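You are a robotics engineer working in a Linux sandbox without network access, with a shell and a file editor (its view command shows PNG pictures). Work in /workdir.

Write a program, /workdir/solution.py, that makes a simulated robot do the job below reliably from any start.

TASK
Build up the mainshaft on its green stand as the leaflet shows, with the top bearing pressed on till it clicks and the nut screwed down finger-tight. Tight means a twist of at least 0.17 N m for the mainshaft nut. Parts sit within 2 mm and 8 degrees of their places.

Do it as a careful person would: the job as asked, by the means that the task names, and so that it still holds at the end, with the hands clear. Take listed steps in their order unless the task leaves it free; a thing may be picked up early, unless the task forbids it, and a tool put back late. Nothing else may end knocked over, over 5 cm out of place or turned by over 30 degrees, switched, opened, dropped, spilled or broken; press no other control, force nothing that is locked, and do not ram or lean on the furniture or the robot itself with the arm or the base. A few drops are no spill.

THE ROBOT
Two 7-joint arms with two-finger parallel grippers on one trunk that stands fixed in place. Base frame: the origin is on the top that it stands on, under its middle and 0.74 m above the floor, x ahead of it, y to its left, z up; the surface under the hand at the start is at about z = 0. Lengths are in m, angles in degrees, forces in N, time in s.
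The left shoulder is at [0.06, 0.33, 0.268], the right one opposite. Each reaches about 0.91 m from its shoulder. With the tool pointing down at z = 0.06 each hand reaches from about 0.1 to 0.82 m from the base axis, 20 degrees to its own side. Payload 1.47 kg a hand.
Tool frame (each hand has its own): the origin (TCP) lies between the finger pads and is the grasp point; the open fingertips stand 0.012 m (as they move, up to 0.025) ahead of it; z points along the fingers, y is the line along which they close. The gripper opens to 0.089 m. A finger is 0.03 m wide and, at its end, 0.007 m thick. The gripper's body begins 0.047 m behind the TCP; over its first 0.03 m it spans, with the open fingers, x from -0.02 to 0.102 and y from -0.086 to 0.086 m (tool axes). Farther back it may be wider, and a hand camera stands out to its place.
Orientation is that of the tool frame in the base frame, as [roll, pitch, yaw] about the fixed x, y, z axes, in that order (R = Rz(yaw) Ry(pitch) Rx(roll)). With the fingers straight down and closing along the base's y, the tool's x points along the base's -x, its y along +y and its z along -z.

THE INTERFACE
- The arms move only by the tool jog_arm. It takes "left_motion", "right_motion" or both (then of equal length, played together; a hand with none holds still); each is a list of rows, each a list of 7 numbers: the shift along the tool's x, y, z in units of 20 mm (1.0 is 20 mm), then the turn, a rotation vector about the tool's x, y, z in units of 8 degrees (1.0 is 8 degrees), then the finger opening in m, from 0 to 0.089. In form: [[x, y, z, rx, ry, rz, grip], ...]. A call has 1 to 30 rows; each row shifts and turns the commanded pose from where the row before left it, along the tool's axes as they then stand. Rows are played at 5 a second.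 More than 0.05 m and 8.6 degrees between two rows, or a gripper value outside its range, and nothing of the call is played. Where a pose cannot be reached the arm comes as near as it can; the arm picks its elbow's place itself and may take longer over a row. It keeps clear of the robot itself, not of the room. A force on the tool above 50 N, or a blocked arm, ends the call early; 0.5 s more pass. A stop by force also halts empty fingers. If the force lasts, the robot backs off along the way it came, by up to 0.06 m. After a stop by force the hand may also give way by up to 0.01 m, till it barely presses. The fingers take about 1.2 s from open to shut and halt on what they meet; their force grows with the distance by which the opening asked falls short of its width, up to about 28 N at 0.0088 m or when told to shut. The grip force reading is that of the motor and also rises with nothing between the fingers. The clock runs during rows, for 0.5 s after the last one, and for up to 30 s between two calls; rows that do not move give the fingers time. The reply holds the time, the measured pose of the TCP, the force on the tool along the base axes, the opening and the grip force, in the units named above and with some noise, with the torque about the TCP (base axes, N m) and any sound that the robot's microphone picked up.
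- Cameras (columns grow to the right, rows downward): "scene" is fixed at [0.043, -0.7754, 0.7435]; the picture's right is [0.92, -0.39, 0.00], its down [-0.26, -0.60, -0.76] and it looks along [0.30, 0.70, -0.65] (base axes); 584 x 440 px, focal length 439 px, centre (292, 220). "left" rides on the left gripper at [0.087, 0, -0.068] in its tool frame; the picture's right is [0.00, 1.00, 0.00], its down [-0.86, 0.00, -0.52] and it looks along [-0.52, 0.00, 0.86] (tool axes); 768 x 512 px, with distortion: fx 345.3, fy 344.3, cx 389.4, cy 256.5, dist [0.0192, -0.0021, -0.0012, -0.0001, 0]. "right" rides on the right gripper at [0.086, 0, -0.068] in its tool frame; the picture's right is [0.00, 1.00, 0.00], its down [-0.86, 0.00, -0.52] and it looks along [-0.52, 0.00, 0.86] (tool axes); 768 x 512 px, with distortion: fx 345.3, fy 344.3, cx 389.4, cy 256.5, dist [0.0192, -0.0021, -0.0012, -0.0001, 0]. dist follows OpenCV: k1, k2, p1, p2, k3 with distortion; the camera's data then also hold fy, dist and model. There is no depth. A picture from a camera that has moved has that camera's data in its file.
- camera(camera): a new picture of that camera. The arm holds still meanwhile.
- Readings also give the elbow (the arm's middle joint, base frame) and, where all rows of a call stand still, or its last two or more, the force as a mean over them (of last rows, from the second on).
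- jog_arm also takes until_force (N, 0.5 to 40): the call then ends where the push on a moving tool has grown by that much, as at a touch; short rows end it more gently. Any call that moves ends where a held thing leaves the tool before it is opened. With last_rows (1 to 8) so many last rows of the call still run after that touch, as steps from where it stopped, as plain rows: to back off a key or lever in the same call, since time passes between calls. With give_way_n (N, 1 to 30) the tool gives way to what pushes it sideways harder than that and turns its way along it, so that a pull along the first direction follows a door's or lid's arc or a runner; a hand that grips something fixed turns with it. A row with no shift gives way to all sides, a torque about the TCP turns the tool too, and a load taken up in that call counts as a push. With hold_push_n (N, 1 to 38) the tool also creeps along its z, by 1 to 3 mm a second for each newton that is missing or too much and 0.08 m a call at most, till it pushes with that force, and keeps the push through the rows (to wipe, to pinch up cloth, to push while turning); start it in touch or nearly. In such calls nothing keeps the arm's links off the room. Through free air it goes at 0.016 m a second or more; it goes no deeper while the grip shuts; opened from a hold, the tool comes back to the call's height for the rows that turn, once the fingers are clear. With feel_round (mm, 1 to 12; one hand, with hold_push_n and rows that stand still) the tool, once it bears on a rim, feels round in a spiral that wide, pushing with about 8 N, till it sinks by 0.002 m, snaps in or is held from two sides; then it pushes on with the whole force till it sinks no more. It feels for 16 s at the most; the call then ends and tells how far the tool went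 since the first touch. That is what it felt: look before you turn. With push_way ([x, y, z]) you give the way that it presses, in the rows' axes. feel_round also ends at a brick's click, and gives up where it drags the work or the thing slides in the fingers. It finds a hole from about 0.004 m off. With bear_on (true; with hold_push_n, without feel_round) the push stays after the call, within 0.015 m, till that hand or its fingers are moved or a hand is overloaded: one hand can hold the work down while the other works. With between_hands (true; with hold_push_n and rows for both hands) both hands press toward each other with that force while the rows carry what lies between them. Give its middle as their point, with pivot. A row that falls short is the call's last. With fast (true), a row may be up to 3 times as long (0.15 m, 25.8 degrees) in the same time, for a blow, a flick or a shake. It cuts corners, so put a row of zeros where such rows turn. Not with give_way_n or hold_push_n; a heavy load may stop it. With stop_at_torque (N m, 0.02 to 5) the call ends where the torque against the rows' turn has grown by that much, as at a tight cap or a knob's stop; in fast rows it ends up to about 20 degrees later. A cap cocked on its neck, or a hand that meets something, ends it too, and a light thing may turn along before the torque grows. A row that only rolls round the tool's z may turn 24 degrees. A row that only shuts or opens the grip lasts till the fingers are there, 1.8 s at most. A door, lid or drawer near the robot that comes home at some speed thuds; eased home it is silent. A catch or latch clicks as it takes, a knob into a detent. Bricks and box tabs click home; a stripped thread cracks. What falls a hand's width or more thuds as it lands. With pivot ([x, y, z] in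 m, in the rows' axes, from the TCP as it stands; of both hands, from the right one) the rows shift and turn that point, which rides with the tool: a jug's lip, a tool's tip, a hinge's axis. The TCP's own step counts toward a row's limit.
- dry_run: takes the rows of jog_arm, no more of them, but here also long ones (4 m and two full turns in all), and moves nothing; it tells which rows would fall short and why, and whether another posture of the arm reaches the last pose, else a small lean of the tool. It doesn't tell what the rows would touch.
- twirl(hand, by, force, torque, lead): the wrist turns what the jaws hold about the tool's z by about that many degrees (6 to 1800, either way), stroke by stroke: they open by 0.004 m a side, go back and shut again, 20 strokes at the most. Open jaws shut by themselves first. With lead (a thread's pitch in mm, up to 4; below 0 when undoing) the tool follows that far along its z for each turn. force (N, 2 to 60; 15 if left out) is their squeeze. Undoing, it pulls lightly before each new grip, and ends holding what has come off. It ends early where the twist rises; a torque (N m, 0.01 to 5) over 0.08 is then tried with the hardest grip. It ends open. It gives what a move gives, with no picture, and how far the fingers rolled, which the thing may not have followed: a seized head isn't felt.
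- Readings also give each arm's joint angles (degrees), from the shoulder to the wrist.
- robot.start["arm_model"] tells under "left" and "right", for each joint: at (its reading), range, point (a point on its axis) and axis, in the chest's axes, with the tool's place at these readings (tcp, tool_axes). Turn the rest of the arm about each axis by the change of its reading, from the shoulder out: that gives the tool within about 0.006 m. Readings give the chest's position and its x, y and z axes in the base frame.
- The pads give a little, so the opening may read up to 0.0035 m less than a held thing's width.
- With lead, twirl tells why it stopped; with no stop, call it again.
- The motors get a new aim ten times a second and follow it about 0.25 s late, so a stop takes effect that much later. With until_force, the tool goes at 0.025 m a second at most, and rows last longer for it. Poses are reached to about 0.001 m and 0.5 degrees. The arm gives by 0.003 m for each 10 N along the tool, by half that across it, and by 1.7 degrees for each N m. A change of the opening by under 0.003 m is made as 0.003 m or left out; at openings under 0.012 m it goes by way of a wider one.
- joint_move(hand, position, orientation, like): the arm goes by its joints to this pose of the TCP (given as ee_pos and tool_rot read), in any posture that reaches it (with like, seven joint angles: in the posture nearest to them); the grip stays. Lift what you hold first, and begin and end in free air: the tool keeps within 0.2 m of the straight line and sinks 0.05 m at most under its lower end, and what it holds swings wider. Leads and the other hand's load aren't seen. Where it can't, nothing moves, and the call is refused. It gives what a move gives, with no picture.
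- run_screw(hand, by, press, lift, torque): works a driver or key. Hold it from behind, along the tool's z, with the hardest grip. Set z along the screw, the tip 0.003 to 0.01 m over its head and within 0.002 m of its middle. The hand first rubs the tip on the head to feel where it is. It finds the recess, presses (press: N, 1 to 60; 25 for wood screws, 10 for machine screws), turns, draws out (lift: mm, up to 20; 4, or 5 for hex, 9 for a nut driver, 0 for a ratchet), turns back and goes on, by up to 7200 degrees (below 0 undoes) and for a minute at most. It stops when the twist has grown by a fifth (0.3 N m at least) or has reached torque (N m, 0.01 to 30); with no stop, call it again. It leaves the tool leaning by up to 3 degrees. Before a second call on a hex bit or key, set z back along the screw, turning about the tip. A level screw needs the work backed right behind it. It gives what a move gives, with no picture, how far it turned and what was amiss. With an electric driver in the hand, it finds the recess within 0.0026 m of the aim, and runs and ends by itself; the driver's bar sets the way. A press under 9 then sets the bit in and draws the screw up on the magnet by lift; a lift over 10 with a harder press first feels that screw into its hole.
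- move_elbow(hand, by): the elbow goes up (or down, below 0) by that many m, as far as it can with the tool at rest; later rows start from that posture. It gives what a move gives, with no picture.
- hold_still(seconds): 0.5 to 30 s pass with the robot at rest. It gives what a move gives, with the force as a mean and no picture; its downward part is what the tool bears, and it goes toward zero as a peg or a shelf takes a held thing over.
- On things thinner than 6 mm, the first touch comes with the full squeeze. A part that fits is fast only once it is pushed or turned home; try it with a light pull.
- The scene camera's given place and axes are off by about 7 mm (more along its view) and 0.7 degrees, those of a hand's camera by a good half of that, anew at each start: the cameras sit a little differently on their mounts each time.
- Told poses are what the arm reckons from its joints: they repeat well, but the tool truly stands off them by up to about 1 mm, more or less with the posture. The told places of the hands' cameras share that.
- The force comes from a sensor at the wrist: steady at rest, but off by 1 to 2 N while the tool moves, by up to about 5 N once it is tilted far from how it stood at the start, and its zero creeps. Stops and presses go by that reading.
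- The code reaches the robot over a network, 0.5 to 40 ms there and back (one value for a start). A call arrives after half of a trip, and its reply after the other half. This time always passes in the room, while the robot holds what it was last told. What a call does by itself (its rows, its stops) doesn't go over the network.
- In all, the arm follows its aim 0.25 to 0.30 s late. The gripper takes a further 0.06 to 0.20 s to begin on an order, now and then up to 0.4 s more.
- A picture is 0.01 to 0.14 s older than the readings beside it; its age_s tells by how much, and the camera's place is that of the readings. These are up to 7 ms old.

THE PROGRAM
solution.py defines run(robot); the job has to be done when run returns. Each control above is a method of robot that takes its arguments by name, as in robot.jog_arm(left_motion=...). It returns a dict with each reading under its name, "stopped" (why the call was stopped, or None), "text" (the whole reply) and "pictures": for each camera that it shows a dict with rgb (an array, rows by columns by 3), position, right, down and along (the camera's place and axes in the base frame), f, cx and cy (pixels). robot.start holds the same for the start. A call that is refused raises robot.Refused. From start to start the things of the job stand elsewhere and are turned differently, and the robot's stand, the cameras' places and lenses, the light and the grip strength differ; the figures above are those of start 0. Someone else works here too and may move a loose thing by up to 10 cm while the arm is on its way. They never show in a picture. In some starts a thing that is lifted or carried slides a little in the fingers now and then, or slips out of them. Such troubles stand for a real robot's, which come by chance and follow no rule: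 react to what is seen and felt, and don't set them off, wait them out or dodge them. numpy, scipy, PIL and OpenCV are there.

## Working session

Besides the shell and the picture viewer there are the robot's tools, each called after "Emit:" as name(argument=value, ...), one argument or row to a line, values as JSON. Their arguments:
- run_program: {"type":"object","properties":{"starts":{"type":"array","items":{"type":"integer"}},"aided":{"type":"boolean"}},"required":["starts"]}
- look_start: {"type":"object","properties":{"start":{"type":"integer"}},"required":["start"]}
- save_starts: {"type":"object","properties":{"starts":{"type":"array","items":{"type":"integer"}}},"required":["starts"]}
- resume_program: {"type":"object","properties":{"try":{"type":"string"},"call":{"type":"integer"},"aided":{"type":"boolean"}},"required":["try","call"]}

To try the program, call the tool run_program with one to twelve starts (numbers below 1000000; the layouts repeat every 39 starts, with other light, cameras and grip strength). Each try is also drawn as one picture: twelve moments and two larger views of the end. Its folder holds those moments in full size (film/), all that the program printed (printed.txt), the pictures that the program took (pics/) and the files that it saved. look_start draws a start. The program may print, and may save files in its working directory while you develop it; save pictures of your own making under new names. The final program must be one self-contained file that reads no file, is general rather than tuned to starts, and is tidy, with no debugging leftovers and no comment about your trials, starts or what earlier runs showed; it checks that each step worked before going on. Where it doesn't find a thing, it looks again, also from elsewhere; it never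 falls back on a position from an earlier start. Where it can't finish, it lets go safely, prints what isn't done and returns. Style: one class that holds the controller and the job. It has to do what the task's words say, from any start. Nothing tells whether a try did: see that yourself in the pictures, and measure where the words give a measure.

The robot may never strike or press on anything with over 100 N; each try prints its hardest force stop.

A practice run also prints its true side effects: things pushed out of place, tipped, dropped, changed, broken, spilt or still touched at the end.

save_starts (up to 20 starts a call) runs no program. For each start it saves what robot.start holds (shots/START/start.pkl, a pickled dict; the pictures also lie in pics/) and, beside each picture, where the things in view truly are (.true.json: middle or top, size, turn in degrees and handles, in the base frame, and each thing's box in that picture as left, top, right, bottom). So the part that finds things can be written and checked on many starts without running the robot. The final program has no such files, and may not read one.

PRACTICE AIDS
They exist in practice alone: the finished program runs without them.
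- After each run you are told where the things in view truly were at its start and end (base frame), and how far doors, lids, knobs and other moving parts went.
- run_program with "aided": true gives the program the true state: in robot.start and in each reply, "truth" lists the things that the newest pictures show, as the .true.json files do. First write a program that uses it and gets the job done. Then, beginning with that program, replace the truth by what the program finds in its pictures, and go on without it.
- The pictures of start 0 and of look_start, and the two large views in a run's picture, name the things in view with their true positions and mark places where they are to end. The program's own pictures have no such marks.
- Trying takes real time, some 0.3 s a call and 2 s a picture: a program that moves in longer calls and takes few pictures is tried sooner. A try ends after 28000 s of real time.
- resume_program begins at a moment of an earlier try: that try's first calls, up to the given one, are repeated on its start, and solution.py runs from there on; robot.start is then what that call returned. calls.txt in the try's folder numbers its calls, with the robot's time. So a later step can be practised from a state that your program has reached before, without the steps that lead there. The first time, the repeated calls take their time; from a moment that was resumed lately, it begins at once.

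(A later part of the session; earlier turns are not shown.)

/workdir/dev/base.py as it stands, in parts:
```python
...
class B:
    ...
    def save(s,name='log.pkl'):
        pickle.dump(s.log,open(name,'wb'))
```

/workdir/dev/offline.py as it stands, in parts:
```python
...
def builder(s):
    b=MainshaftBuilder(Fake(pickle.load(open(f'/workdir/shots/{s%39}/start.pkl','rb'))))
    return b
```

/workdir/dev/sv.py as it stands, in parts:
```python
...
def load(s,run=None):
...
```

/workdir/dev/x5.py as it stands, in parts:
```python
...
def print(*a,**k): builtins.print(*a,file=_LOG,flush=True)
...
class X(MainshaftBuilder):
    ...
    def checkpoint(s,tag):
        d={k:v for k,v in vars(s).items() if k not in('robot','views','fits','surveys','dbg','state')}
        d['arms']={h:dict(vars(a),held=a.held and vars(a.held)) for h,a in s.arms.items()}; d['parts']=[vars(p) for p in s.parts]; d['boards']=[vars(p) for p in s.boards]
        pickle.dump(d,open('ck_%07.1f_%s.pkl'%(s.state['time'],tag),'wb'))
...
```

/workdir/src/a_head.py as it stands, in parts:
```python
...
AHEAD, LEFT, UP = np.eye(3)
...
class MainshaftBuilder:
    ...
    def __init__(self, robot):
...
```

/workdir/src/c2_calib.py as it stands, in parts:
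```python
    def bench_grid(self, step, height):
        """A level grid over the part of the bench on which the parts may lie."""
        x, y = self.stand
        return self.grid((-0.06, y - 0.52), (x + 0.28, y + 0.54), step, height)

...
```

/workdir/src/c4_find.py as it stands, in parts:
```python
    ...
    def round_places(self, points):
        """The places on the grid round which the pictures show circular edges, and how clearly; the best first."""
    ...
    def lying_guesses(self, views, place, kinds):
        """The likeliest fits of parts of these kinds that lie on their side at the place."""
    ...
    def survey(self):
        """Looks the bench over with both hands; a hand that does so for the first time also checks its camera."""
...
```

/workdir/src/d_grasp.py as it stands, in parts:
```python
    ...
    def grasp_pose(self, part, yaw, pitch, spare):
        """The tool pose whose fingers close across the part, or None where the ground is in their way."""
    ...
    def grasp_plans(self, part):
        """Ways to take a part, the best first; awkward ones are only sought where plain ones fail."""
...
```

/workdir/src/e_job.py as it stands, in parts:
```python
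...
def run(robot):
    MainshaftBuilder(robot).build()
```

```bash
cd /workdir; cat dev/mk.py dev/x4.py | tail -n 170 | cut -c1-170 | sed -n 1,30p; echo ......; cat dev/mk.py; echo ......; tail -n 110 dev/x4.py; echo ......; cat dev/x5_tail.py; echo .....; cat dev/offline.py; cat /tmp/near.py
```

```text
import sys,os,re
src=''.join(open(f'/workdir/src/{f}').read() for f in sorted(os.listdir('/workdir/src')) if f.endswith('.py'))
if sys.argv[1]=='final':
    src=''.join(l for l in src.splitlines(True) if '# DEBUG' not in l)
else:
    src=src.replace('\ndef run(robot)','\ndef plain_run(robot)')+open(f'/workdir/dev/{sys.argv[1]}.py').read()
compile(src,'solution.py','exec')
open('/workdir/solution.py','w').write(src); print(len(src.splitlines()),'lines')


# ---- logged job
import pickle, time, builtins
_LOG=open('log.txt','w')
def print(*a,**k): builtins.print(*a,file=_LOG,flush=True)
np.set_printoptions(suppress=True,precision=1,linewidth=220)
class X(MainshaftBuilder):
    def report(s,tag,h):
        r=s.state; st=r['stopped']
        if st: st='TOUCH' if 'as much as was asked' in st else st
        ex=[l for l in r['text'].split('\n') if not any(l.startswith(k) for k in ('time','left_','right_','chest','left joints','right joints','stopped','hardest','stops 
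        print(' ',tag,h[0],' '.join('%.1f'%(v*1000) for v in r[h+'_ee_pos']),st or '','F',r[h+'_force'],r[h+'_torque'][2],'w',r[h+'_gripper_width'],r[h+'_grasp_force'],ex
    def peek(s,h):
        if 'truth' not in s.robot.start: return
        import sys,os; sys.path.insert(0,'/workdir/dev'); import truth as TR
        S=TR.shaft(int(os.getcwd().split('start')[-1])); held=s.arms[h].held; p,R=s.pose(h)
        T=[t for t in s.robot.camera(camera=h)['truth'] if TR.SHORT.get(t['name'])==held.kind and t['centre'][2]>0.06 and abs(t['centre'][2]-p[2])<0.05]
        for t in T:
            d=np.r_[np.array(t['centre'][:2])-S,t['centre'][2]-(p+R@held.centre)[2]]*1000
            print('     PEEK',held.kind,h[0],'off',d,'tool xy',(R.T@(d*(1,1,0)))[:2],'tilt',t['tilt'],'yaw',t['yaw'])
    def note(s,r):
......
import sys,os,re
src=''.join(open(f'/workdir/src/{f}').read() for f in sorted(os.listdir('/workdir/src')) if f.endswith('.py'))
if sys.argv[1]=='final':
    src=''.join(l for l in src.splitlines(True) if '# DEBUG' not in l)
else:
    src=src.replace('\ndef run(robot)','\ndef plain_run(robot)')+open(f'/workdir/dev/{sys.argv[1]}.py').read()
compile(src,'solution.py','exec')
open('/workdir/solution.py','w').write(src); print(len(src.splitlines()),'lines')
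......


# ---- logged job
import pickle, time, builtins
_LOG=open('log.txt','w')
def print(*a,**k): builtins.print(*a,file=_LOG,flush=True)
np.set_printoptions(suppress=True,precision=1,linewidth=220)
class X(MainshaftBuilder):
    def report(s,tag,h):
        r=s.state; st=r['stopped']
        if st: st='TOUCH' if 'as much as was asked' in st else st
        ex=[l for l in r['text'].split('\n') if not any(l.startswith(k) for k in ('time','left_','right_','chest','left joints','right joints','stopped','hardest','stops so'))]
        print(' ',tag,h[0],' '.join('%.1f'%(v*1000) for v in r[h+'_ee_pos']),st or '','F',r[h+'_force'],r[h+'_torque'][2],'w',r[h+'_gripper_width'],r[h+'_grasp_force'],ex or '')
    def peek(s,h):
        if 'truth' not in s.robot.start: return
        import sys,os; sys.path.insert(0,'/workdir/dev'); import truth as TR
        S=TR.shaft(int(os.getcwd().split('start')[-1])); held=s.arms[h].held; p,R=s.pose(h)
        T=[t for t in s.robot.camera(camera=h)['truth'] if TR.SHORT.get(t['name'])==held.kind and t['centre'][2]>0.06 and abs(t['centre'][2]-p[2])<0.05]
        for t in T:
            d=np.r_[np.array(t['centre'][:2])-S,t['centre'][2]-(p+R@held.centre)[2]]*1000
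            print('     PEEK',held.kind,h[0],'off',d,'tool xy',(R.T@(d*(1,1,0)))[:2],'tilt',t['tilt'],'yaw',t['yaw'])
    def note(s,r):
        if r['stopped'] and 'as much as was asked' not in r['stopped']: print('  STOP',r['time'],r['stopped'])
        h=[l for l in r['text'].splitlines() if l.startswith('heard')]
        if h: print('  ',h,r['time'])
        return MainshaftBuilder.note(s,r)
    def report_fit(s,tag,f,p):
        v=p.view; c=s.project(v,f.centre); R=int(min(345*0.05/max((f.centre-v.eye)@v.axes[2],0.05),200))
        lo=np.clip(c-R,0,(760,500)).astype(int); w=Record(**vars(v)); w.rgb=v.rgb[lo[1]:lo[1]+2*R,lo[0]:lo[0]+2*R].copy(); w.centre=v.centre-lo
        s.fits.append((tag,dict(vars(f)),dict(vars(w)),s.state['time']))
        print('  #%d'%(len(s.fits)-1),tag,f.kind,f.centre*1000,'tilt %.0f score %.2f'%(s.angle(f.axis,UP),f.score))
    def study(s):
        s.surveys.append(dict(views=[dict(vars(v)) for v in s.views],stand=s.stand,needed=list(s.needed),stack_top=s.stack_top,arms={h:dict(mount=a.mount,grey=a.grey,shaft=a.shaft,over_shaft=a.over_shaft) for h,a in s.arms.items()}))
        MainshaftBuilder.study(s)
        print('survey',len(s.views),'views',s.state['time'],{h:(a.over_shaft,a.mount*1000) for h,a in s.arms.items()},len(s.boards),'boards')
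        print('  '+'; '.join('%s %.0f %.0f %.0f t%.0f %.2f'%(p.kind,*p.centre*1000,s.angle(p.axis,UP),p.score) for p in s.parts))
    def measure_held(s,h):
        held=s.arms[h].held; a,b=held.centre,held.axis
        MainshaftBuilder.measure_held(s,h)
        print('     held',a*1000,'->',held.centre*1000,'pitch %.1f -> %.1f'%tuple(np.degrees(np.arctan2(-v[0],-v[2])) for v in (b,held.axis)))
    def checkpoint(s,tag):
        d={k:v for k,v in vars(s).items() if k not in('robot','views','fits','surveys','dbg','state')}
        d['arms']={h:dict(vars(a),held=a.held and vars(a.held)) for h,a in s.arms.items()}; d['parts']=[vars(p) for p in s.parts]; d['boards']=[vars(p) for p in s.boards]
        pickle.dump(d,open('ck_%07.1f_%s.pkl'%(s.state['time'],tag),'wb'))
    def do_step(s,name,seat):
        s.checkpoint('step_'+name); return MainshaftBuilder.do_step(s,name,seat)
    def lead_down(s,h,seat):
        s.checkpoint('lead_'+s.arms[h].held.kind); return MainshaftBuilder.lead_down(s,h,seat)
def restore(robot,f,cls=None):
    x=(cls or X).__new__(cls or X); d=pickle.load(open(f,'rb')); vars(x).update(d); x.robot=robot; x.state=robot.start; x.views=[]; x.fits=[]; x.surveys=[]
    x.arms={h:Record(**dict(a,held=a['held'] and Record(**a['held']))) for h,a in d['arms'].items()}; x.parts=[Record(**p) for p in d['parts']]; x.boards=[Record(**p) for p in d['boards']]
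    return x
def run(robot):
    x=X(robot); x.fits=[]; x.surveys=[]; t0=time.time()
    try: x.build()
    finally:
        print('real',round(time.time()-t0),'sim',x.state['time'])
        pickle.dump(dict(fits=x.fits,surveys=x.surveys[:3]),open('log.pkl','wb'))
        builtins.print('needed',x.needed)
......

def run(robot):
    import glob
    def truth(x,h,tag):
        r=robot.camera(camera=h)
        for t in r.get('truth',[]):
            if t['tilt']>30 or t['centre'][2]>0.19: print('   TRUE',tag,t['name'],t['centre'],'tilt',t['tilt'])
    t=robot.start['time']; name='needle' if t<300 else 'bearing' if t<800 else 'nut'
    x=restore(robot,sorted(glob.glob('/workdir/runs/032_start125/ck_*step_%s.pkl'%name))[0])
    for h,a in x.arms.items(): a.aim=x.pose(h)
    try:
        if name=='needle':
            for k in ('red','blue'):
                h=x.turn_over(x.fetch(k)); x.put_down(h)
            x.surveyed=False
        else:
            h=x.fetch(name)
            h=x.turn_over(h); x.put_down(h); truth(x,h,'down')
        x.build(); truth(x,'scene','end')
    finally: pickle.dump(dict(fits=x.fits,surveys=x.surveys[:3]),open('log.pkl','wb'))
.....
import sys,pickle,types,time; sys.path.insert(0,'/workdir/dev')
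import numpy as np
from truth import *
src=''.join(open(f'/workdir/src/{f}').read() for f in sorted(__import__('os').listdir('/workdir/src')) if f.endswith('.py'))
exec(compile(src,'src','exec'),globals())
class Fake:
    class Refused(Exception): pass
    def __init__(s,st): s.start=st
def truth_part(t):
    return Record(kind=SHORT[t['name']],centre=np.array(t['centre']),axis=UP.copy(),mark=np.array([np.cos(np.radians(t['yaw'])),np.sin(np.radians(t['yaw'])),0]),tilt=t['tilt'])
def builder(s):
    b=MainshaftBuilder(Fake(pickle.load(open(f'/workdir/shots/{s%39}/start.pkl','rb'))))
    return b
import sys,glob,json,numpy as np
from PIL import Image, ImageDraw
def crops(run,P,lo,n=7,R=0.06):
    out=[]
    for f in sorted(glob.glob(f'/workdir/runs/{run}/pics/*.png')):
        k=int(f.split('/')[-1].split('_')[0])
        if k<lo or 'scene' in f: continue
        j=json.load(open(f[:-3]+'json')); p=np.array(j['position']); A=np.array([j['right'],j['down'],j['along']])
        l=A@(np.array(P)-p); u=j['cx']+j['f']*l[0]/l[2]; v=j['cy']+j['f']*l[1]/l[2]
        if l[2]<0.05 or not(30<u<738 and 30<v<482): continue
        r=R*345/l[2]
        im=Image.open(f).convert('RGB').crop((int(u-r),int(v-r),int(u+r),int(v+r))).resize((230,230),Image.LANCZOS)
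        ImageDraw.Draw(im).text((3,3),run[-3:]+' '+str(k)+' d%.2f'%l[2],fill=(255,255,0)); out.append((np.linalg.norm(l),k,im))
    return [x[2] for x in sorted(sorted(out,key=lambda x:x[0])[:n],key=lambda x:x[1])]
def sheet(ims,name,c=7):
    M=Image.new('RGB',(230*c,230*((len(ims)+c-1)//c)))
    for i,im in enumerate(ims): M.paste(im,(230*(i%c),230*(i//c)))
    M.save(name)
if __name__=='__main__':
    sheet(crops('042_start180',(0.235,0.115,0.012),800,14)+crops('042_start181',(0.316,0.065,0.007),900,14),'/workdir/m.png')
```

```bash
cd /workdir; cat src/c2_calib.py; ls runs | tail -30; cat runs/042_start180/printed.txt; cat runs/042_start181/printed.txt; ls runs/042_start180 runs/042_start180/pics | head -20
```

```text
    def bench_grid(self, step, height):
        """A level grid over the part of the bench on which the parts may lie."""
        x, y = self.stand
        return self.grid((-0.06, y - 0.52), (x + 0.28, y + 0.54), step, height)

    def bench_grey(self, views):
        """The colour that the grey bench has in these pictures."""
        points = self.bench_grid(0.01, 0).reshape(-1, 3)
        colours = np.vstack([self.sample(view.rgb, self.project(view, points))[self.shows(view, points)]
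                             for view in views]) + 8.0
        warmth = colours[:, 0] / colours[:, 2]
        return np.median(colours[warmth < np.percentile(warmth, 45)], axis=0)

    def tint(self, view, colours):
        """Colours beside the bench's: the logarithms of red and of blue over green, and of the brightness."""
        mix = np.array([[1, 0, 1 / 3], [-1, -1, 1 / 3], [0, 1, 1 / 3]])
        return np.log((colours + 8.0) / self.arms[view.hand].grey) @ mix

    def common_marks(self, views):
        """Marks on the bench that show in two pictures: both indices, and the pixels in each."""
        points, flats, marks = self.bench_grid(0.001, 0.004), [], []
        for view in views:
            flat, seen = self.from_above(view, np.log(view.rgb.mean(axis=2, dtype=np.float32) + 12), points)
            fine = cv2.GaussianBlur(flat, (0, 0), 1.2) - cv2.GaussianBlur(flat, (0, 0), 6)
            seen &= self.unit(view.eye - points)[..., 2] > 0.6
            flats.append(((128 + 127 * np.tanh(fine / 0.15)).astype(np.uint8),
                          cv2.erode(seen.astype(np.uint8), np.ones((25, 25), np.uint8), borderValue=0)))
        for i, j in zip(*np.triu_indices(len(views), 1)):
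            (a, in_a), (b, in_b) = flats[i], flats[j]
            here = cv2.goodFeaturesToTrack(a, 150, 0.002, 14, mask=in_a & in_b, blockSize=9)
            if here is None:
                continue
            there = cv2.calcOpticalFlowPyrLK(a, b, here, None, winSize=(21, 21), maxLevel=2)[0]
            window = np.mgrid[-9:10:2, -9:10:2].reshape(2, -1).T
            patches = [self.sample(image.astype(np.float32), at + window) for image, at in ((a, here), (b, there))]
            alike = np.prod([self.unit(p - p.mean(axis=1, keepdims=True)) for p in patches], axis=0).sum(axis=1)
            good = (alike > 0.85) & (np.linalg.norm(there - here, axis=2)[:, 0] < 25)
            pixels = [self.project(views[k], points[0, 0] + 0.001 * np.c_[at[good, 0, ::-1], np.zeros(good.sum())])
                      for k, at in ((i, here), (j, there))]
            marks += [(i, j, *pair) for pair in np.hstack(pixels)]
        return np.array(marks).reshape(-1, 6)

    def calibrate(self, hand, views, exact):
        """Finds how the camera sits on its mount: the rays to a mark must meet, most of them on the bench.

        The first views, as many as exact tells, differ by a turn of the wrist alone and count most.
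        """
        marks = self.common_marks(views)
        index = marks[:, :2].astype(int).T
        local = [self.rays(views[0], marks[:, 2:4]), self.rays(views[0], marks[:, 4:6])]
        weight = np.where((index < exact).all(axis=0), 1 / 0.0002, 1 / 0.0008)

        def meeting(mount):
            eyes, axes = map(np.array, zip(*(self.mounted(view, mount) for view in views)))
            a, b = (np.einsum("ni,nij->nj", rays, axes[k]) for rays, k in zip(local, index))
            across, base = np.cross(a, b), eyes[index[1]] - eyes[index[0]]
            length = (np.cross(base, b) * across).sum(axis=1) / (across * across).sum(axis=1)
            gap = (base * self.unit(across)).sum(axis=1)
            return gap, eyes[index[0], 2] + length * a[:, 2], np.linalg.norm(across, axis=1)

        def errors(mount, level):
            gap, height, spread = meeting(mount)
            return np.r_[gap * weight, level * (height - ground) * spread / 0.0008, mount / MOUNT_DOUBT]

        mount, ground = np.zeros(6), 0.0
        mount = least_squares(errors, mount, args=(0,), loss="soft_l1", x_scale=0.001).x
        heights = meeting(mount)[1]
        counts = ndimage.gaussian_filter1d(np.histogram(heights, np.arange(-0.02, 0.0301, 0.0005))[0].astype(float), 2)
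        level = -0.01975 + 0.0005 * np.argmax(np.sqrt(counts[:-18] * counts[18:]))
        ground = BOARD * (heights > level + BOARD / 2)
        on_ground = np.abs(heights - level - ground) < 0.003
        mount = least_squares(errors, mount, args=(on_ground,), loss="soft_l1", x_scale=0.001).x
        mount = least_squares(errors, mount, args=(on_ground,), loss="cauchy", x_scale=0.001).x
        self.dbg = (meeting(mount), weight, on_ground, level, ground)  # DEBUG
        self.arms[hand].mount, self.arms[hand].grey = mount, self.bench_grey(views)
        for view in views:
            view.eye, view.axes = self.mounted(view, mount)
040_start169
040_start170
040_start172
040_start174
040_start176
040_start178
041_start157
041_start159
041_start161
041_start164
041_start165
041_start167
041_start168
041_start171
041_start173
041_start175
041_start177
041_start179
042_start180
042_start181
042_start182
042_start183
042_start184
042_start185
042_start187
042_start188
042_start189
042_start191
042_start192
042_start194
The grip on the mainshaft nut did not hold.
Mishap: the mainshaft nut slipped out of the fingers.
Mishap: the mainshaft nut is not where it was seen.
Mishap: the mainshaft nut is not where it was seen.
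Mishap: no way was found to the mainshaft nut.
Mishap: no way was found to the mainshaft nut.
Mishap: no way was found to the mainshaft nut.
Mishap: no way was found to the mainshaft nut.
Not done: mainshaft nut.
Mishap: the shift sleeve is not where it was seen.
Mishap: the needle bearing slipped out of the fingers.
The grip on the distance sleeve did not hold.
The lock washer does not sit right and is taken off again.
The lock washer does not sit right and is taken off again.
Mishap: the lock washer slipped out of the fingers.
Mishap: the lock washer is not where it was seen.
Mishap: the lock washer is not where it was seen.
Mishap: the lock washer is not where it was seen.
Mishap: the lock washer was not found.
Mishap: no way was found to the lock washer.
Mishap: no way was found to the lock washer.
Not done: lock washer, mainshaft nut.
runs/042_start180:
calls.txt
film
film.png
pics
printed.txt
solution.py

runs/042_start180/pics:
000_left.json
000_left.png
000_right.json
000_right.png
000_scene.json
000_scene.png
002_right.json
002_right.png
004_left.json
004_left.png
009_left.json
```

```bash
cd /workdir; grep -n "" runs/042_start180/calls.txt | sed -n '735,800p' | cut -c1-150; wc -l runs/042_start18[01]/calls.txt; ls runs/042_start180/film
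```

```text
735:735 932.7 s joint_move
736:736 932.7 s camera
737:737 934.4 s joint_move
738:738 934.4 s camera
739:739 936.5 s joint_move
740:740 936.5 s camera
741:741 938.3 s joint_move
742:742 939.9 s joint_move
743:743 939.9 s camera
744:744 942.5 s joint_move
745:745 943.9 s joint_move
746:746 943.9 s camera
747:747 946.8 s joint_move
748:748 946.8 s camera
749:749 949.3 s joint_move
750:750 951.4 s joint_move
751:751 951.4 s camera
752:752 954.8 s joint_move
753:753 954.8 s camera
754:754 963.7 s joint_move
755:755 963.8 s dry_run
756:756 963.8 s camera
757:757 964.6 s jog_arm
758:758 966.8 s joint_move
759:759 966.8 s camera
760:760 968.2 s joint_move
761:761 968.3 s camera
762:762 970.8 s joint_move
763:763 970.9 s camera
764:764 973.7 s joint_move
765:765 975.4 s joint_move
766:766 975.4 s camera
767:767 977.1 s joint_move
768:768 979.2 s joint_move
769:769 979.2 s camera
770:770 981.7 s joint_move
771:771 981.7 s camera
772:772 983.6 s joint_move
773:773 983.6 s camera
774:774 990.3 s joint_move
775:775 990.3 s camera
776:776 992.7 s joint_move
777:777 995.4 s joint_move
778:778 999.1 s joint_move
779:779 999.1 s camera
780:780 1001.5 s joint_move
781:781 1001.5 s camera
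782:782 1004.2 s joint_move
783:783 1004.2 s camera
784:784 1006.9 s joint_move
785:785 1006.9 s camera
786:786 1008.9 s joint_move
787:787 1008.9 s camera
788:788 1011.6 s joint_move
789:789 1011.6 s camera
790:790 1014.2 s joint_move
791:791 1014.3 s camera
792:792 1017.6 s joint_move
793:793 1017.6 s camera
794:794 1028.1 s joint_move
795:795 1028.1 s dry_run
796:796 1028.2 s camera
797:797 1029.0 s jog_arm
798:798 1030.6 s joint_move
799:799 1030.7 s dry_run
800:800 1030.7 s camera
  960 runs/042_start180/calls.txt
 1107 runs/042_start181/calls.txt
 2067 total
00_0s.png
01_36s.png
02_87s.png
03_149s.png
04_209s.png
05_290s.png
06_446s.png
07_618s.png
08_764s.png
09_892s.png
10_1100s.png
11_1270s.png
```

```bash
cd /workdir; python - <<'E'
import sys; sys.path.insert(0,'/tmp')
import glob,json,numpy as np
from PIL import Image, ImageDraw
def crops(run,P,lo,n=7,R=0.06,S=380):
    out=[]
    for f in sorted(glob.glob(f'/workdir/runs/{run}/pics/*.png')):
        k=int(f.split('/')[-1].split('_')[0])
        if k<lo or 'scene' in f: continue
        j=json.load(open(f[:-3]+'json')); p=np.array(j['position']); A=np.array([j['right'],j['down'],j['along']])
        l=A@(np.array(P)-p); u=j['cx']+j['f']*l[0]/l[2]; v=j['cy']+j['f']*l[1]/l[2]
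        if l[2]<0.05 or not(30<u<738 and 30<v<482): continue
        r=R*345/l[2]
        im=Image.open(f).convert('RGB').crop((int(u-r),int(v-r),int(u+r),int(v+r))).resize((S,S),Image.LANCZOS)
        ImageDraw.Draw(im).text((3,3),run[-3:]+' '+str(k)+' d%.2f'%l[2],fill=(255,255,0)); out.append((np.linalg.norm(l),k,im))
    return [x[2] for x in sorted(sorted(out,key=lambda x:x[0])[:n],key=lambda x:x[1])]
ims=crops('042_start180',(0.235,0.115,0.012),770,4)+crops('042_start181',(0.316,0.065,0.007),900,4)
M=Image.new('RGB',(380*4,380*2))
for i,im in enumerate(ims): M.paste(im,(380*(i%4),380*(i//4)))
M.save('m.png')
E
```

```text
(no output)
```

View /workdir/m.png

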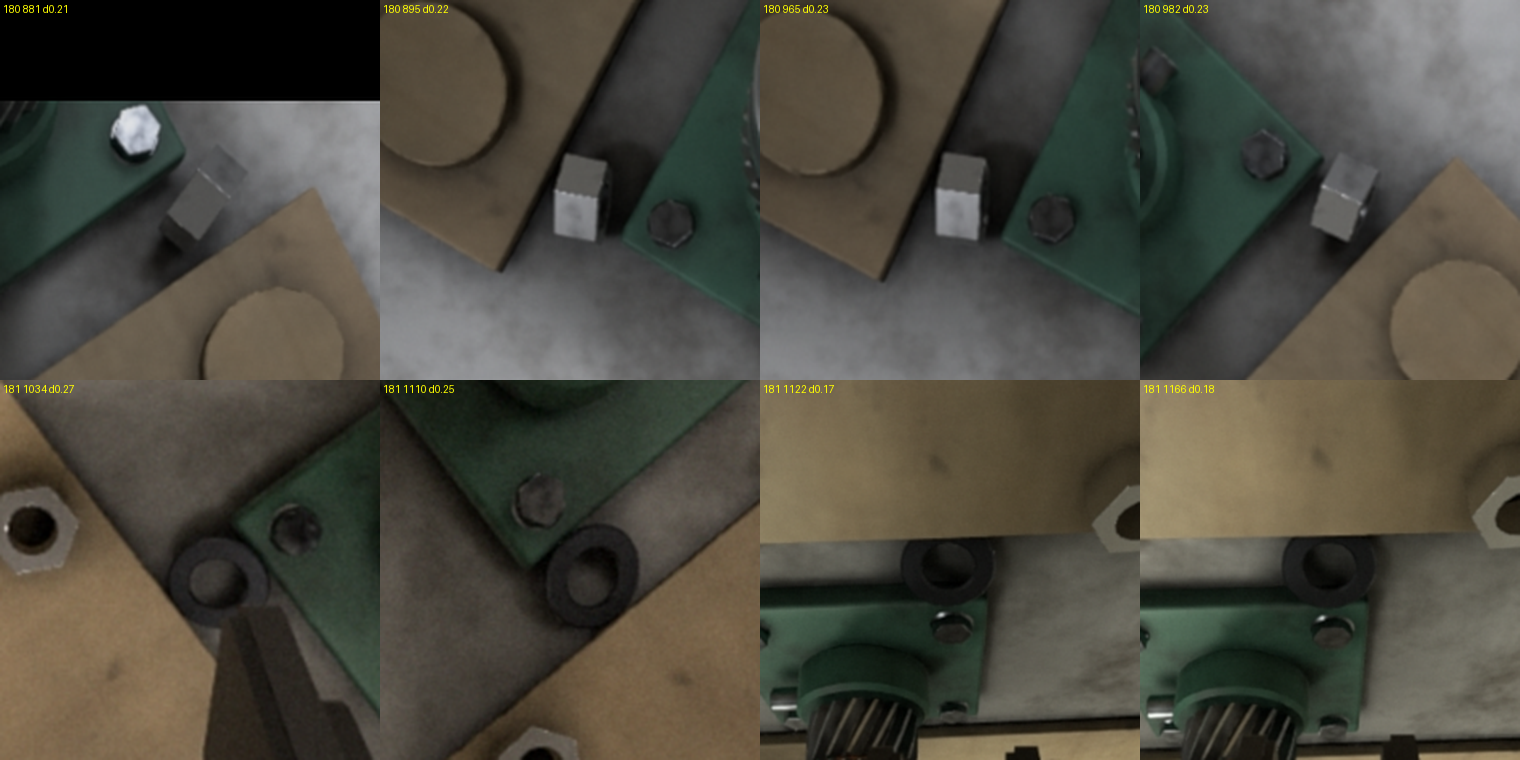

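```bash
cd /workdir; python - <<'E'
import re
for run in ('042_start180','042_start181'):
    L=open(f'runs/{run}/calls.txt').read().split('\n')
    s=''
    for l in L:
        m=re.match(r'(\d+) ([\d.]+) s (\w+)',l)
        if m and int(m[1])>660:
            if int(m[1])%50==0: s+=f'\n[{m[1]} {m[2]}]'
            s+={'joint_move':'J','camera':'c','jog_arm':'g','dry_run':'d','twirl':'T'}.get(m[3],'?')
    print(run,s)
E
cat dev/truth.py | head -40
```

```text
042_start180 cJJJJdcgcgggggJJdcggggJcJcJJJJJdcgcgggg
[700 883.7]gggJdcgcgggggJgJJcJcJcJcJcJcJcJcJJJJcJcJcJJcJJcJcJ
[750 951.4]JcJcJdcgJcJcJcJJcJJcJcJcJcJJJcJcJcJcJcJcJcJcJdcgJd
[800 1030.7]cgcgJcJcJcJcJcJJcJcJcJJcJcJJcJJcJcJcJJJcJJJcJcJcJJ
[850 1098.3]cJJcJcJcJcJcJJJJcJcJcJcJJcJcJcJcJcJcJcJcJcJcJJcJcJ
[900 1176.3]JJcJcJJcJJcJcJJcJJcJcJcJcJJcJJcJcJJcJcJcJJcJcJcJJc
[950 1248.4]JcJcJcJJcJJ
042_start181 JJdcggggggggggggggggggggJcJcJJJJJdcgcgg
[700 885.2]gggJJdcgggggggggggggggggggggggggggggggggggggggJcJc
[750 937.8]JJdcgcgggggJJdcgggggggggggggggJcJcJdgggggggJcJcJJJ
[800 1000.2]JdcgcgggggJJdcgggggggggJcJcJdgggggJcJcJdggggJdcggg
[850 1060.5]JcJcJcJcJcJcJcJJcJJJJcJcJcJcJcJJcJcJcJJcJcJJdcgJcJ
[900 1127.7]cJcJcJcJcJcJJcJJJcJcJcJJcJJcJcJcJcJJJdcgJcJcJcJJcJ
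[950 1202.2]cJJcJcJcJJJcJcJcJJcJJcJcJcJcJJJdcgJJJcJcJcJcJcJJcJ
[1000 1280.4]cJcJJJcJcJcJcJcJcJcJcJcJcJcJcJcJJcJcJcJJJcJcJcJcJc
[1050 1357.8]JcJcJcJJJJdcgJJcJcJcJcJcJcJcJcJJJJcJcJcJcJcJcJcJcJ
[1100 1442.3]JJJdcgJJ
import json,numpy as np
SHORT={'copper thrust ring':'copper','needle bearing':'needle','red-ringed gear':'red','brass synchro ring':'brass','synchro hub':'hub','grooved shift sleeve':'shift','blue-ringed gear':'blue','yellow-ringed gear':'yellow','distance sleeve':'spacer','green-ringed gear':'green','mainshaft bearing':'bearing','black lock washer':'washer','mainshaft nut':'nut'}
def things(s):
    T={}
    for c in ['scene','left','right']:
        for t in json.load(open(f'/workdir/shots/{s%39}/pics/000_{c}.true.json'))['things']:
            T[(t['name'],tuple(t['centre']))]=t
    return list(T.values())
def shaft(s):
    T=things(s); c=[t for t in T if t['name'].startswith('copper')][0]['centre']; b=sorted([t['centre'] for t in T if t['name'].startswith('brass sy')],key=lambda c:c[1])
    w=[t for t in T if t['name'].startswith('black')][0]['centre']
    x=(c[0]+.04+b[1][0]+.04+w[0]-.045+b[0][0]-.045)/4; y=(c[1]+b[1][1])/2
    if s%39==29: return np.array([.28,.1])
    if s%39==33: return np.array([.28,-.4])
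    return np.array([round((x-.03)/.05)*.05+.03,round(y/.05)*.05])
```

```bash
cd /workdir; cat > dev/x5_tail.py <<'E'

def run(robot):
    t=robot.start['time']
    x=X.__new__(X)
    st=robot.start
    if 'arm_model' not in st:
        st=dict(st,arm_model=pickle.load(open('/workdir/shots/%d/start.pkl'%((180 if t<1000 else 181)%39),'rb'))['arm_model'])
    class R:
        def __getattr__(s,k): return st if k=='start' else getattr(robot,k)
    x.__init__(R()); x.robot=robot
    x.fits=[]; x.surveys=[]
    x.stand=np.array([0.28,0.05] if t<1000 else [0.28,0.0])
    x.needed=['nut'] if t<1000 else ['washer','nut']
    x.stack_top=0.19 if t<1000 else 0.187
    try:
        x.survey(); x.checkpoint('surveyed')
        print('model', 'arm_model' in robot.start)
    finally: pickle.dump(dict(fits=x.fits,surveys=x.surveys[:3]),open('log.pkl','wb'))
E
cat dev/x4.py dev/x5_tail.py > dev/x5.py; python dev/mk.py x5; sed -n '712,718p' runs/042_start180/calls.txt; sed -n '845,851p' runs/042_start181/calls.txt; ls shots | head -50 | tr '\n' ' '
```

```text
1786 lines
712 894.2 s jog_arm
713 895.8 s joint_move
714 897.7 s jog_arm
715 899.4 s joint_move
716 901.1 s joint_move
717 901.1 s camera
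718 902.8 s joint_move
845 1054.4 s dry_run
846 1054.4 s camera
847 1055.0 s jog_arm
848 1056.1 s jog_arm
849 1056.8 s jog_arm
850 1060.5 s joint_move
851 1060.5 s camera
0 1 10 11 12 13 14 15 16 17 18 19 2 20 21 22 23 24 25 26 27 28 29 3 30 31 32 33 34 35 36 37 38 39 4 5 6 7 8 9 
```

Emit:
resume_program(
  try="042_start180",
  call=715,
  aided=true,
)

```text
start 180: the program ran to its end; ended at 949 s after 39 calls; force stops 0; side effects: none; picture: runs/043_start180/film.png
truly, at the start (base frame, m): copper thrust ring middle [0.244, -0.061, 0.019], turned -89.0 degrees; needle bearing middle [0.38, 0.077, 0.013], turned 111.0 degrees; red-ringed gear middle [0.438, 0.199, 0.022], turned 100.0 degrees; brass synchro ring middle [0.24, 0.17, 0.02], turned -57.0 degrees; synchro hub middle [0.149, 0.089, 0.009], turned 28.0 degrees; grooved shift sleeve middle [0.325, 0.17, 0.021], turned -35.0 degrees; brass synchro ring middle [0.33, -0.146, 0.02], turned -23.0 degrees; needle bearing middle [0.316, -0.283, 0.018], turned -109.0 degrees; blue-ringed gear middle [0.147, -0.034, 0.013], turned 87.0 degrees; yellow-ringed gear middle [0.413, 0.339, 0.018], turned -6.0 degrees; distance sleeve middle [0.231, 0.25, 0.015], turned -171.0 degrees; green-ringed gear middle [0.378, -0.258, 0.017], turned -28.0 degrees; black lock washer middle [0.325, 0.34, 0.019], turned 53.0 degrees; mainshaft bearing middle [0.332, -0.05, 0.016], turned 11.0 degrees; mainshaft nut middle [0.093, 0.21, 0.007], turned 176.0 degrees
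truly, at the end (base frame, m): red-ringed gear middle [0.28, 0.051, 0.071], turned 97.0 degrees; brass synchro ring middle [0.28, 0.051, 0.105], turned -87.0 degrees; grooved shift sleeve middle [0.281, 0.05, 0.093], turned -45.0 degrees; blue-ringed gear middle [0.28, 0.05, 0.115], turned 27.0 degrees; yellow-ringed gear middle [0.28, 0.05, 0.137], turned -30.0 degrees; distance sleeve middle [0.28, 0.05, 0.151], turned 161.0 degrees; green-ringed gear middle [0.28, 0.05, 0.165], turned 30.0 degrees; mainshaft nut middle [0.235, 0.115, 0.012], turned -160.0 degrees; left gear board middle [0.325, 0.255, 0.009], turned -90.0 degrees; right gear board middle [0.33, -0.146, 0.009], turned -89.0 degrees; pump gear middle [0.26, 0.46, 0.036], turned -90.0 degrees; wooden gear block middle [0.26, 0.46, 0.013], turned -90.0 degrees
```

Emit:
resume_program(
  try="042_start181",
  call=849,
  aided=true,
)

```text
start 181: the program ran to its end; ended at 1133 s after 59 calls; force stops 0; side effects: none; picture: runs/044_start181/film.png
truly, at the start (base frame, m): copper thrust ring middle [0.24, -0.12, 0.019], turned -90.0 degrees; needle bearing middle [0.155, 0.072, 0.013], turned -46.0 degrees; red-ringed gear middle [0.43, 0.19, 0.022], turned 38.0 degrees; brass synchro ring middle [0.24, 0.12, 0.02], turned -57.0 degrees; synchro hub middle [0.44, -0.276, 0.018], turned 112.0 degrees; grooved shift sleeve middle [0.409, -0.003, 0.012], turned -62.0 degrees; brass synchro ring middle [0.325, -0.205, 0.02], turned -24.0 degrees; needle bearing middle [0.093, 0.024, 0.013], turned -118.0 degrees; blue-ringed gear middle [0.292, -0.41, 0.013], turned -21.0 degrees; yellow-ringed gear middle [0.18, 0.212, 0.013], turned 97.0 degrees; distance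 sleeve middle [0.328, 0.231, 0.015], turned -159.0 degrees; green-ringed gear middle [0.21, -0.054, 0.012], turned -165.0 degrees; black lock washer middle [0.325, 0.29, 0.019], turned 53.0 degrees; mainshaft bearing middle [0.125, -0.075, 0.007], turned -24.0 degrees; mainshaft nut middle [0.367, 0.099, 0.016], turned -57.0 degrees; left gear board middle [0.325, 0.205, 0.009], turned -90.0 degrees
truly, at the end (base frame, m): red-ringed gear middle [0.279, 0.001, 0.071], turned 6.0 degrees; grooved shift sleeve middle [0.28, 0.001, 0.093], turned -32.0 degrees; blue-ringed gear middle [0.28, 0.0, 0.115], turned 70.0 degrees; yellow-ringed gear middle [0.28, 0.0, 0.137], turned 30.0 degrees; black lock washer middle [0.316, 0.065, 0.007], turned 146.0 degrees; mainshaft bearing middle [0.28, 0.0, 0.18], turned -46.0 degrees; mainshaft nut middle [0.367, 0.099, 0.016], turned -57.0 degrees; right gear board middle [0.325, -0.205, 0.009], turned -90.0 degrees; blue work shorts middle [0.561, -0.675, 0.033], its own corners (two of the hem, then the upper outer ends) [[0.509, -0.667, 0.001], [0.514, -0.784, 0.001], [0.622, -0.798, 0.003], [0.649, -0.649, 0.003]], the middle of its top edge [0.578, -0.753, 0.001], 18% lying open; flange nut middle [0.29, 0.636, 0.082], turned -90.0 degrees; pump cover middle [0.29, 0.58, 0.069], turned -90.0 degrees; brass wear plate middle [0.29, 0.58, 0.055], turned -90.0 degrees; flange nut middle [0.29, 0.524, 0.082], turned -90.0 degrees; mainshaft leaflet middle [0.621, -0.079, 0.133], turned -91.0 degrees; pump gear middle [0.26, 0.41, 0.036], turned -90.0 degrees; wooden gear block middle [0.26, 0.41, 0.013], turned -90.0 degrees
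```

```bash
cd /workdir; cat runs/043_start180/log.txt runs/044_start181/log.txt; ls runs/043_start180 runs/044_start181; cp dev/final_v1.py solution.py
```

```text
survey 16 views 948.6 {'left': (False, array([-3.4, -1.7, -6. ,  4.2,  0.7,  1.5])), 'right': (False, array([-0.4,  6.1, -6.2,  0.6, -0. ,  2. ]))} 2 boards
  
model True
tip left [280.   -1.4 198.2] [np.float64(0.39), np.float64(0.39), np.float64(0.39), np.float64(0.39)]
tip right [281.3  -0.3 198.3] [np.float64(0.45), np.float64(0.45), np.float64(0.45), np.float64(0.45)]
survey 28 views 1133.5 {'left': (True, array([-5.2, -2.1,  2.9, -8.2,  4. , -1.8])), 'right': (True, array([ 1.8,  1.4, -5.5,  7.3,  0.7, -4.6]))} 2 boards
  nut 366 98 16 t0 0.74; washer 316 64 7 t15 0.56
model True
runs/043_start180:
calls.txt
ck_00948.6_surveyed.pkl
film
film.png
log.pkl
log.txt
pics
printed.txt
solution.py

runs/044_start181:
calls.txt
ck_01133.5_surveyed.pkl
film
film.png
log.pkl
log.txt
pics
printed.txt
solution.py
```

```bash
cd /workdir; sed -i 's/x.stack_top=0.19 if t<1000 else 0.187/x.stack_top=0.187/' dev/x5_tail.py; cat dev/x4.py dev/x5_tail.py > dev/x5.py; python dev/mk.py x5; cat dev/sv.py
```

```text
1786 lines
import glob
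from offline import *
def load(s,run=None):
    f=sorted(glob.glob(f'/workdir/runs/{run or "*"}_start{s}/survey.pkl'))[-1]
    d=pickle.load(open(f,'rb'))
    b=builder(s); b.stand=d['stand']; b.views=d['views']
    T={}
    for v in b.views:
        for t in v.truth or []: T[(t['name'],tuple(np.round(t['centre'],3)))]=t
    for t in things(s): T[(t['name'],tuple(np.round(t['centre'],3)))]=t
    b.truth=list(T.values())
    return b
import os
def calibrated(s,run=None):
    f=sorted(glob.glob(f'/workdir/runs/{run or "*"}_start{s}/survey.pkl'))[-1].replace('survey.pkl','mounts.pkl')
    b=load(s,run)
    if not os.path.exists(f):
        for h in HANDS:
            V=sorted([v for v in b.views if v.hand==h],key=lambda v:v.tag!='circle'); n=sum(v.tag=='circle' for v in V)
            if V: b.calibrate(h,V,n if '017_' not in f else 0)
        pickle.dump({h:b.arms[h].mount for h in HANDS},open(f,'wb'))
    for h,m in pickle.load(open(f,'rb')).items(): b.arms[h].mount=m
    for h in HANDS:
        V=[v for v in b.views if v.hand==h]
        if V: b.arms[h].grey=b.bench_grey(V)
    for v in b.views: v.eye,v.axes=b.mounted(v,b.arms[v.hand].mount)
    return b
def draw(b,part,patch,size=200,R=None):
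    v=patch.view; axes=np.c_[part.mark,np.cross(part.axis,part.mark),part.axis]
    c=b.project(v,part.centre); R=R or 345*0.75*max(KINDS[part.kind].width,0.03)/((part.centre-v.eye)@v.axes[2])+6
    k=size/(2*R); M=np.array([[k,0,size/2-k*c[0]],[0,k,size/2-k*c[1]]])
    im=cv2.warpAffine(v.rgb,M,(size,size),flags=cv2.INTER_CUBIC)
    P,_,w=b.outline(part.kind,(v.eye-part.centre)@axes)
    for p in b.project(v,part.centre+P@axes.T): cv2.circle(im,tuple(np.round((p-c)*k+size/2).astype(int).tolist()),0,(255,0,255),2)
    return im
def closeups(b,f):
    out=[]
    for e in pickle.load(open(f,'rb')):
        shot=e['pic']
        v=Record(hand=e['hand'],rgb=np.asarray(shot['rgb']),told=(np.array(shot["position"]), np.array([shot["right"], shot["down"], shot["along"]])),focal=np.array([shot["f"], shot["fy"]]), centre=np.array([shot["cx"], shot["cy"]]),dist=np.array(shot["dist"]),blockers=(np.zeros((0,3)),np.zeros(0)),e=e)
        v.eye,v.axes=b.mounted(v,b.arms[v.hand].mount); out.append(v)
    return out
```

Emit:
resume_program(
  try="042_start180",
  call=715,
  aided=true,
)

```text
start 180: the program ran to its end; ended at 984 s after 62 calls; force stops 0; side effects: none; picture: runs/045_start180/film.png
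truly, at the start (base frame, m): copper thrust ring middle [0.244, -0.061, 0.019], turned -89.0 degrees; needle bearing middle [0.38, 0.077, 0.013], turned 111.0 degrees; red-ringed gear middle [0.438, 0.199, 0.022], turned 100.0 degrees; brass synchro ring middle [0.24, 0.17, 0.02], turned -57.0 degrees; synchro hub middle [0.149, 0.089, 0.009], turned 28.0 degrees; grooved shift sleeve middle [0.325, 0.17, 0.021], turned -35.0 degrees; brass synchro ring middle [0.33, -0.146, 0.02], turned -23.0 degrees; needle bearing middle [0.316, -0.283, 0.018], turned -109.0 degrees; blue-ringed gear middle [0.147, -0.034, 0.013], turned 87.0 degrees; yellow-ringed gear middle [0.413, 0.339, 0.018], turned -6.0 degrees; distance sleeve middle [0.231, 0.25, 0.015], turned -171.0 degrees; green-ringed gear middle [0.378, -0.258, 0.017], turned -28.0 degrees; black lock washer middle [0.325, 0.34, 0.019], turned 53.0 degrees; mainshaft bearing middle [0.332, -0.05, 0.016], turned 11.0 degrees; mainshaft nut middle [0.093, 0.21, 0.007], turned 176.0 degrees
truly, at the end (base frame, m): flange nut middle [0.29, 0.574, 0.082], turned -90.0 degrees; pump cover middle [0.29, 0.63, 0.069], turned -90.0 degrees; brass wear plate middle [0.29, 0.63, 0.055], turned -90.0 degrees; pump gear middle [0.26, 0.46, 0.036], turned -90.0 degrees; flange nut middle [0.29, 0.686, 0.082], turned -90.0 degrees; wooden gear block middle [0.26, 0.46, 0.013], turned -90.0 degrees; red scrap tin middle [0.39, 0.465, 0.018], turned -90.0 degrees; left gear board middle [0.325, 0.255, 0.009], turned -90.0 degrees; oil pump leaflet middle [0.619, 0.63, 0.133], turned -90.0 degrees
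```

```bash
cd /workdir; cp dev/final_v1.py solution.py; cat runs/045_start180/log.txt
```

```text
tip right [279.4  50.  199.8] [np.float64(0.58), np.float64(0.58), np.float64(0.58), np.float64(0.58)]
tip left [280.4  50.8 197.6] [np.float64(0.44), np.float64(0.44), np.float64(0.44), np.float64(0.44)]
survey 28 views 984.2 {'left': (True, array([-3.5, -1.7, -5.9,  4. ,  0.3,  1.3])), 'right': (True, array([-0.6,  5.5, -6.3,  2. , -0.7,  1.5]))} 2 boards
  nut 315 94 18 t93 0.39
model True
```

```bash
cd /workdir; cat > dev/ck.py <<'E'
import glob
from offline import *
import builtins
def state(run,ck=None,survey=-1):
    s=int(run.split('start')[-1]); b=builder(s)
    d=pickle.load(open(sorted(glob.glob(f'/workdir/runs/{run}/ck_*{ck or ""}*.pkl'))[-1],'rb')); d.pop('failures',None)
    vars(b).update(d)
    b.arms={h:Record(**dict(a,held=a['held'] and Record(**a['held']))) for h,a in d['arms'].items()}; b.parts=[Record(**p) for p in d['parts']]; b.boards=[Record(**p) for p in d['boards']]
    L=pickle.load(open(f'/workdir/runs/{run}/log.pkl','rb'))
    b.views=[Record(**v) for v in L['surveys'][survey]['views']] if L['surveys'] else []
    return b
def lay(kind,centre,yaw):
    a=np.array([np.cos(np.radians(yaw)),np.sin(np.radians(yaw)),0])
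    return Record(kind=kind,centre=np.array(centre,float),axis=a,mark=np.cross(UP,a),score=1)
E
cat > /tmp/a.py <<'E'
import sys; sys.path.insert(0,'/workdir/dev')
from ck import *
np.set_printoptions(suppress=True,precision=3,linewidth=200)
b=state('045_start180')
print([ (vars(x)) for x in b.boards])
pl=b.round_places(b.bench_grid(0.002,0.022))
for i,(p,r) in enumerate(pl[:40]): print(i,(p*1000).round(),round(r,2), 'NUT' if np.linalg.norm(p[:2]-(0.235,0.115))<0.025 else '')
P=np.array([0.235,0.115,0.012])
for k in range(3):
  for g in b.lying_guesses(b.views,P,['nut']): print(g.centre*1000,g.axis,g.score,g.raw)
E
python /tmp/a.py 2>&1 | tail -50
```

```text
Traceback (most recent call last):
  File "/tmp/a.py", line 4, in <module>
    b=state('045_start180')
  File "/workdir/dev/ck.py", line 6, in state
    d=pickle.load(open(sorted(glob.glob(f'/workdir/runs/{run}/ck_*{ck or ""}*.pkl'))[-1],'rb')); d.pop('failures',None)
AttributeError: Can't get attribute 'Refused' on <module '__main__' from '/tmp/a.py'>
```

```bash
cd /workdir; sed -i 's/^import builtins/import builtins,__main__\n__main__.Refused=Fake.Refused/' dev/ck.py; python /tmp/a.py 2>&1 | tail -50
```

```text
[{'centre': array([ 0.33 , -0.145]), 'yaw': -89.2838363647461, 'half': array([0.128, 0.126])}, {'centre': array([0.326, 0.257]), 'yaw': -0.0, 'half': array([0.127, 0.127])}]
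0 [242. 169.  22.] 0.58 
1 [244. -59.  22.] 0.56 
2 [ 328. -143.   22.] 0.54 
3 [266. 463.  22.] 0.53 
4 [ 544. -195.   22.] 0.49 
5 [326. 343.  22.] 0.47 
6 [316.  89.  22.] 0.46 
7 [316.  13.  22.] 0.45 
8 [242.  87.  22.] 0.45 
9 [244.  13.  22.] 0.44 
10 [356. 421.  22.] 0.42 
11 [  -4. -293.   22.] 0.4 
12 [422. 423.  22.] 0.4 
13 [ 478. -469.   22.] 0.35 
14 [ 522. -469.   22.] 0.35 
15 [ 318. -469.   22.] 0.35 
16 [414. 505.  22.] 0.35 
17 [ 360. -469.   22.] 0.34 
18 [514. -49.  22.] 0.34 
19 [ 282. -469.   22.] 0.34 
20 [ 546. -469.   22.] 0.34 
21 [ 384. -469.   22.] 0.34 
22 [332. 547.  22.] 0.33 
23 [ 414. -469.   22.] 0.33 
24 [ 232. -469.   22.] 0.33 
25 [386. 447.  22.] 0.33 
26 [314. 461.  22.] 0.33 
27 [ 202. -469.   22.] 0.33 
28 [ 168. -469.   22.] 0.32 
29 [ 128. -469.   22.] 0.32 
30 [514.  15.  22.] 0.32 
31 [280. 115.  22.] 0.32 
32 [50. 23. 22.] 0.32 
33 [ 550. -127.   22.] 0.32 
34 [  92. -469.   22.] 0.31 
35 [316. 503.  22.] 0.31 
36 [312. 409.  22.] 0.31 
37 [  68. -469.   22.] 0.31 
38 [ 106. -325.   22.] 0.31 
39 [348. 513.  22.] 0.3 
[234.358 115.348  12.425] [ 0.356 -0.935 -0.011] 0.6470764143672506 (np.float64(0.6470764143672506), 0.0, 0)
[234.356 115.513  12.859] [ 0.357 -0.934 -0.023] 0.6495426223064937 (np.float64(0.6495426223064937), 0.0, 0)
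[234.295 115.324  12.749] [ 0.35  -0.937 -0.008] 0.6526245407104602 (np.float64(0.6526245407104602), 0.0, 0)
```

```bash
cd /workdir; cat > /tmp/a.py <<'E'
import sys; sys.path.insert(0,'/workdir/dev')
from ck import *
np.set_printoptions(suppress=True,precision=2,linewidth=200)
b=state('045_start180')
P=np.array([0.235,0.115,0.012])
g=b.lying_guesses(b.views,P,['nut'])[0]; b.parts=[g]
for yaw in (110,290):
  for pitch in (-50,-42,-58,-30,-15,0):
    p=b.grasp_pose(g,yaw,pitch,0.018); print(yaw,pitch,p and (p.place*1000,round(p.cost,2),p.yaw))
t=time.time(); pl=b.grasp_plans(g); print(time.time()-t,len(pl))
for p in pl[:10]: print(p.hand,p.yaw,p.pitch,p.spare,round(p.cost,2),p.hover.round())
b=state('044_start181')
g=[p for p in b.parts if p.kind=='washer'][0]; print(vars(g))
t=time.time(); pl=b.grasp_plans(g); print(time.time()-t,len(pl))
for p in pl[:10]: print(p.hand,p.yaw,p.pitch,p.spare,round(p.cost,2),p.hover.round())
for yaw in range(0,360,15):
    print(yaw,[ (pitch,round(p.cost,2)) for pitch in (0,8,15,-15,-28,-40,-55) for p in [b.grasp_pose(g,yaw,pitch,0.018)] if p], [ (pitch,round(p.cost,2)) for pitch in (0,8,15,-15,-28,-40,-55) for p in [b.grasp_pose(g,yaw,pitch,0.007)] if p])
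E
python /tmp/a.py 2>&1 | tail -70
```

```text
110 -50 (array([229.17, 128.98,  37.51]), np.float64(3.76), np.float64(110.8323885625696))
110 -42 (array([230.28, 126.07,  38.55]), np.float64(3.43), np.float64(110.8323885625696))
110 -58 None
110 -30 (array([232.08, 121.33,  39.08]), np.float64(2.89), np.float64(110.8323885625696))
110 -15 (array([234.13, 115.96,  37.95]), np.float64(2.23), np.float64(110.8323885625696))
110 0 (array([234.36, 115.35,  35.92]), np.float64(1.64), np.float64(110.8323885625696))
290 -50 (array([239.55, 101.71,  28.51]), np.float64(1.51), np.float64(290.8323885625696))
290 -42 (array([238.44, 104.63,  29.55]), np.float64(1.18), np.float64(290.8323885625696))
290 -58 (array([240.55,  99.06,  26.93]), np.float64(1.81), np.float64(290.8323885625696))
290 -30 (array([236.63, 109.37,  31.58]), np.float64(1.02), np.float64(290.8323885625696))
290 -15 (array([234.59, 114.74,  34.07]), np.float64(1.26), np.float64(290.8323885625696))
290 0 (array([234.36, 115.35,  35.92]), np.float64(1.64), np.float64(290.8323885625696))
0.17670893669128418 0
{'kind': 'washer', 'centre': array([0.32, 0.06, 0.01]), 'axis': array([-0.06,  0.25,  0.97]), 'mark': array([0.99, 0.15, 0.02]), 'score': np.float64(0.5550803403379443), 'raw': (np.float64(0.5550803403379443), 0.0, 0)}
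0.33790135383605957 72
right 270 8 0.018 2.83 [ 64.  25.   1. 102. -13.  72. -19.]
right 270 8 0.018 2.83 [ 64.  25.   1. 102. -13.  72. -19.]
right 270 8 0.018 2.83 [ 64.  25.   1. 102. -13.  72. -19.]
left 270 8 0.018 2.92 [ 42. -19.  -0. 163.  40.  23.  96.]
left 270 8 0.018 2.92 [ 42. -19.  -0. 163.  40.  23.  96.]
left 270 8 0.018 2.92 [ 42. -19.  -0. 163.  40.  23.  96.]
right 270 15 0.018 3.11 [ 66.  32.   1.  93. -15.  82. -18.]
right 270 15 0.018 3.11 [ 66.  32.   1.  93. -15.  82. -18.]
right 270 15 0.018 3.11 [ 66.  32.   1.  93. -15.  82. -18.]
left 270 15 0.018 3.2 [ 40. -20.  -1. 164.  58.  24.  77.]
0 [] []
15 [] []
30 [] []
45 [] []
60 [] []
75 [] []
90 [(-15, np.float64(0.88))] [(-15, np.float64(0.8))]
105 [] []
120 [] []
135 [] []
150 [] []
165 [] []
180 [] []
195 [] []
210 [] []
225 [] []
240 [] []
255 [] []
270 [(8, np.float64(0.79)), (15, np.float64(0.88)), (-28, np.float64(0.97)), (-40, np.float64(1.03))] [(8, np.float64(0.71)), (15, np.float64(0.8)), (-28, np.float64(0.89)), (-40, np.float64(0.95))]
285 [] []
300 [] []
315 [] []
330 [] []
345 [] []
```

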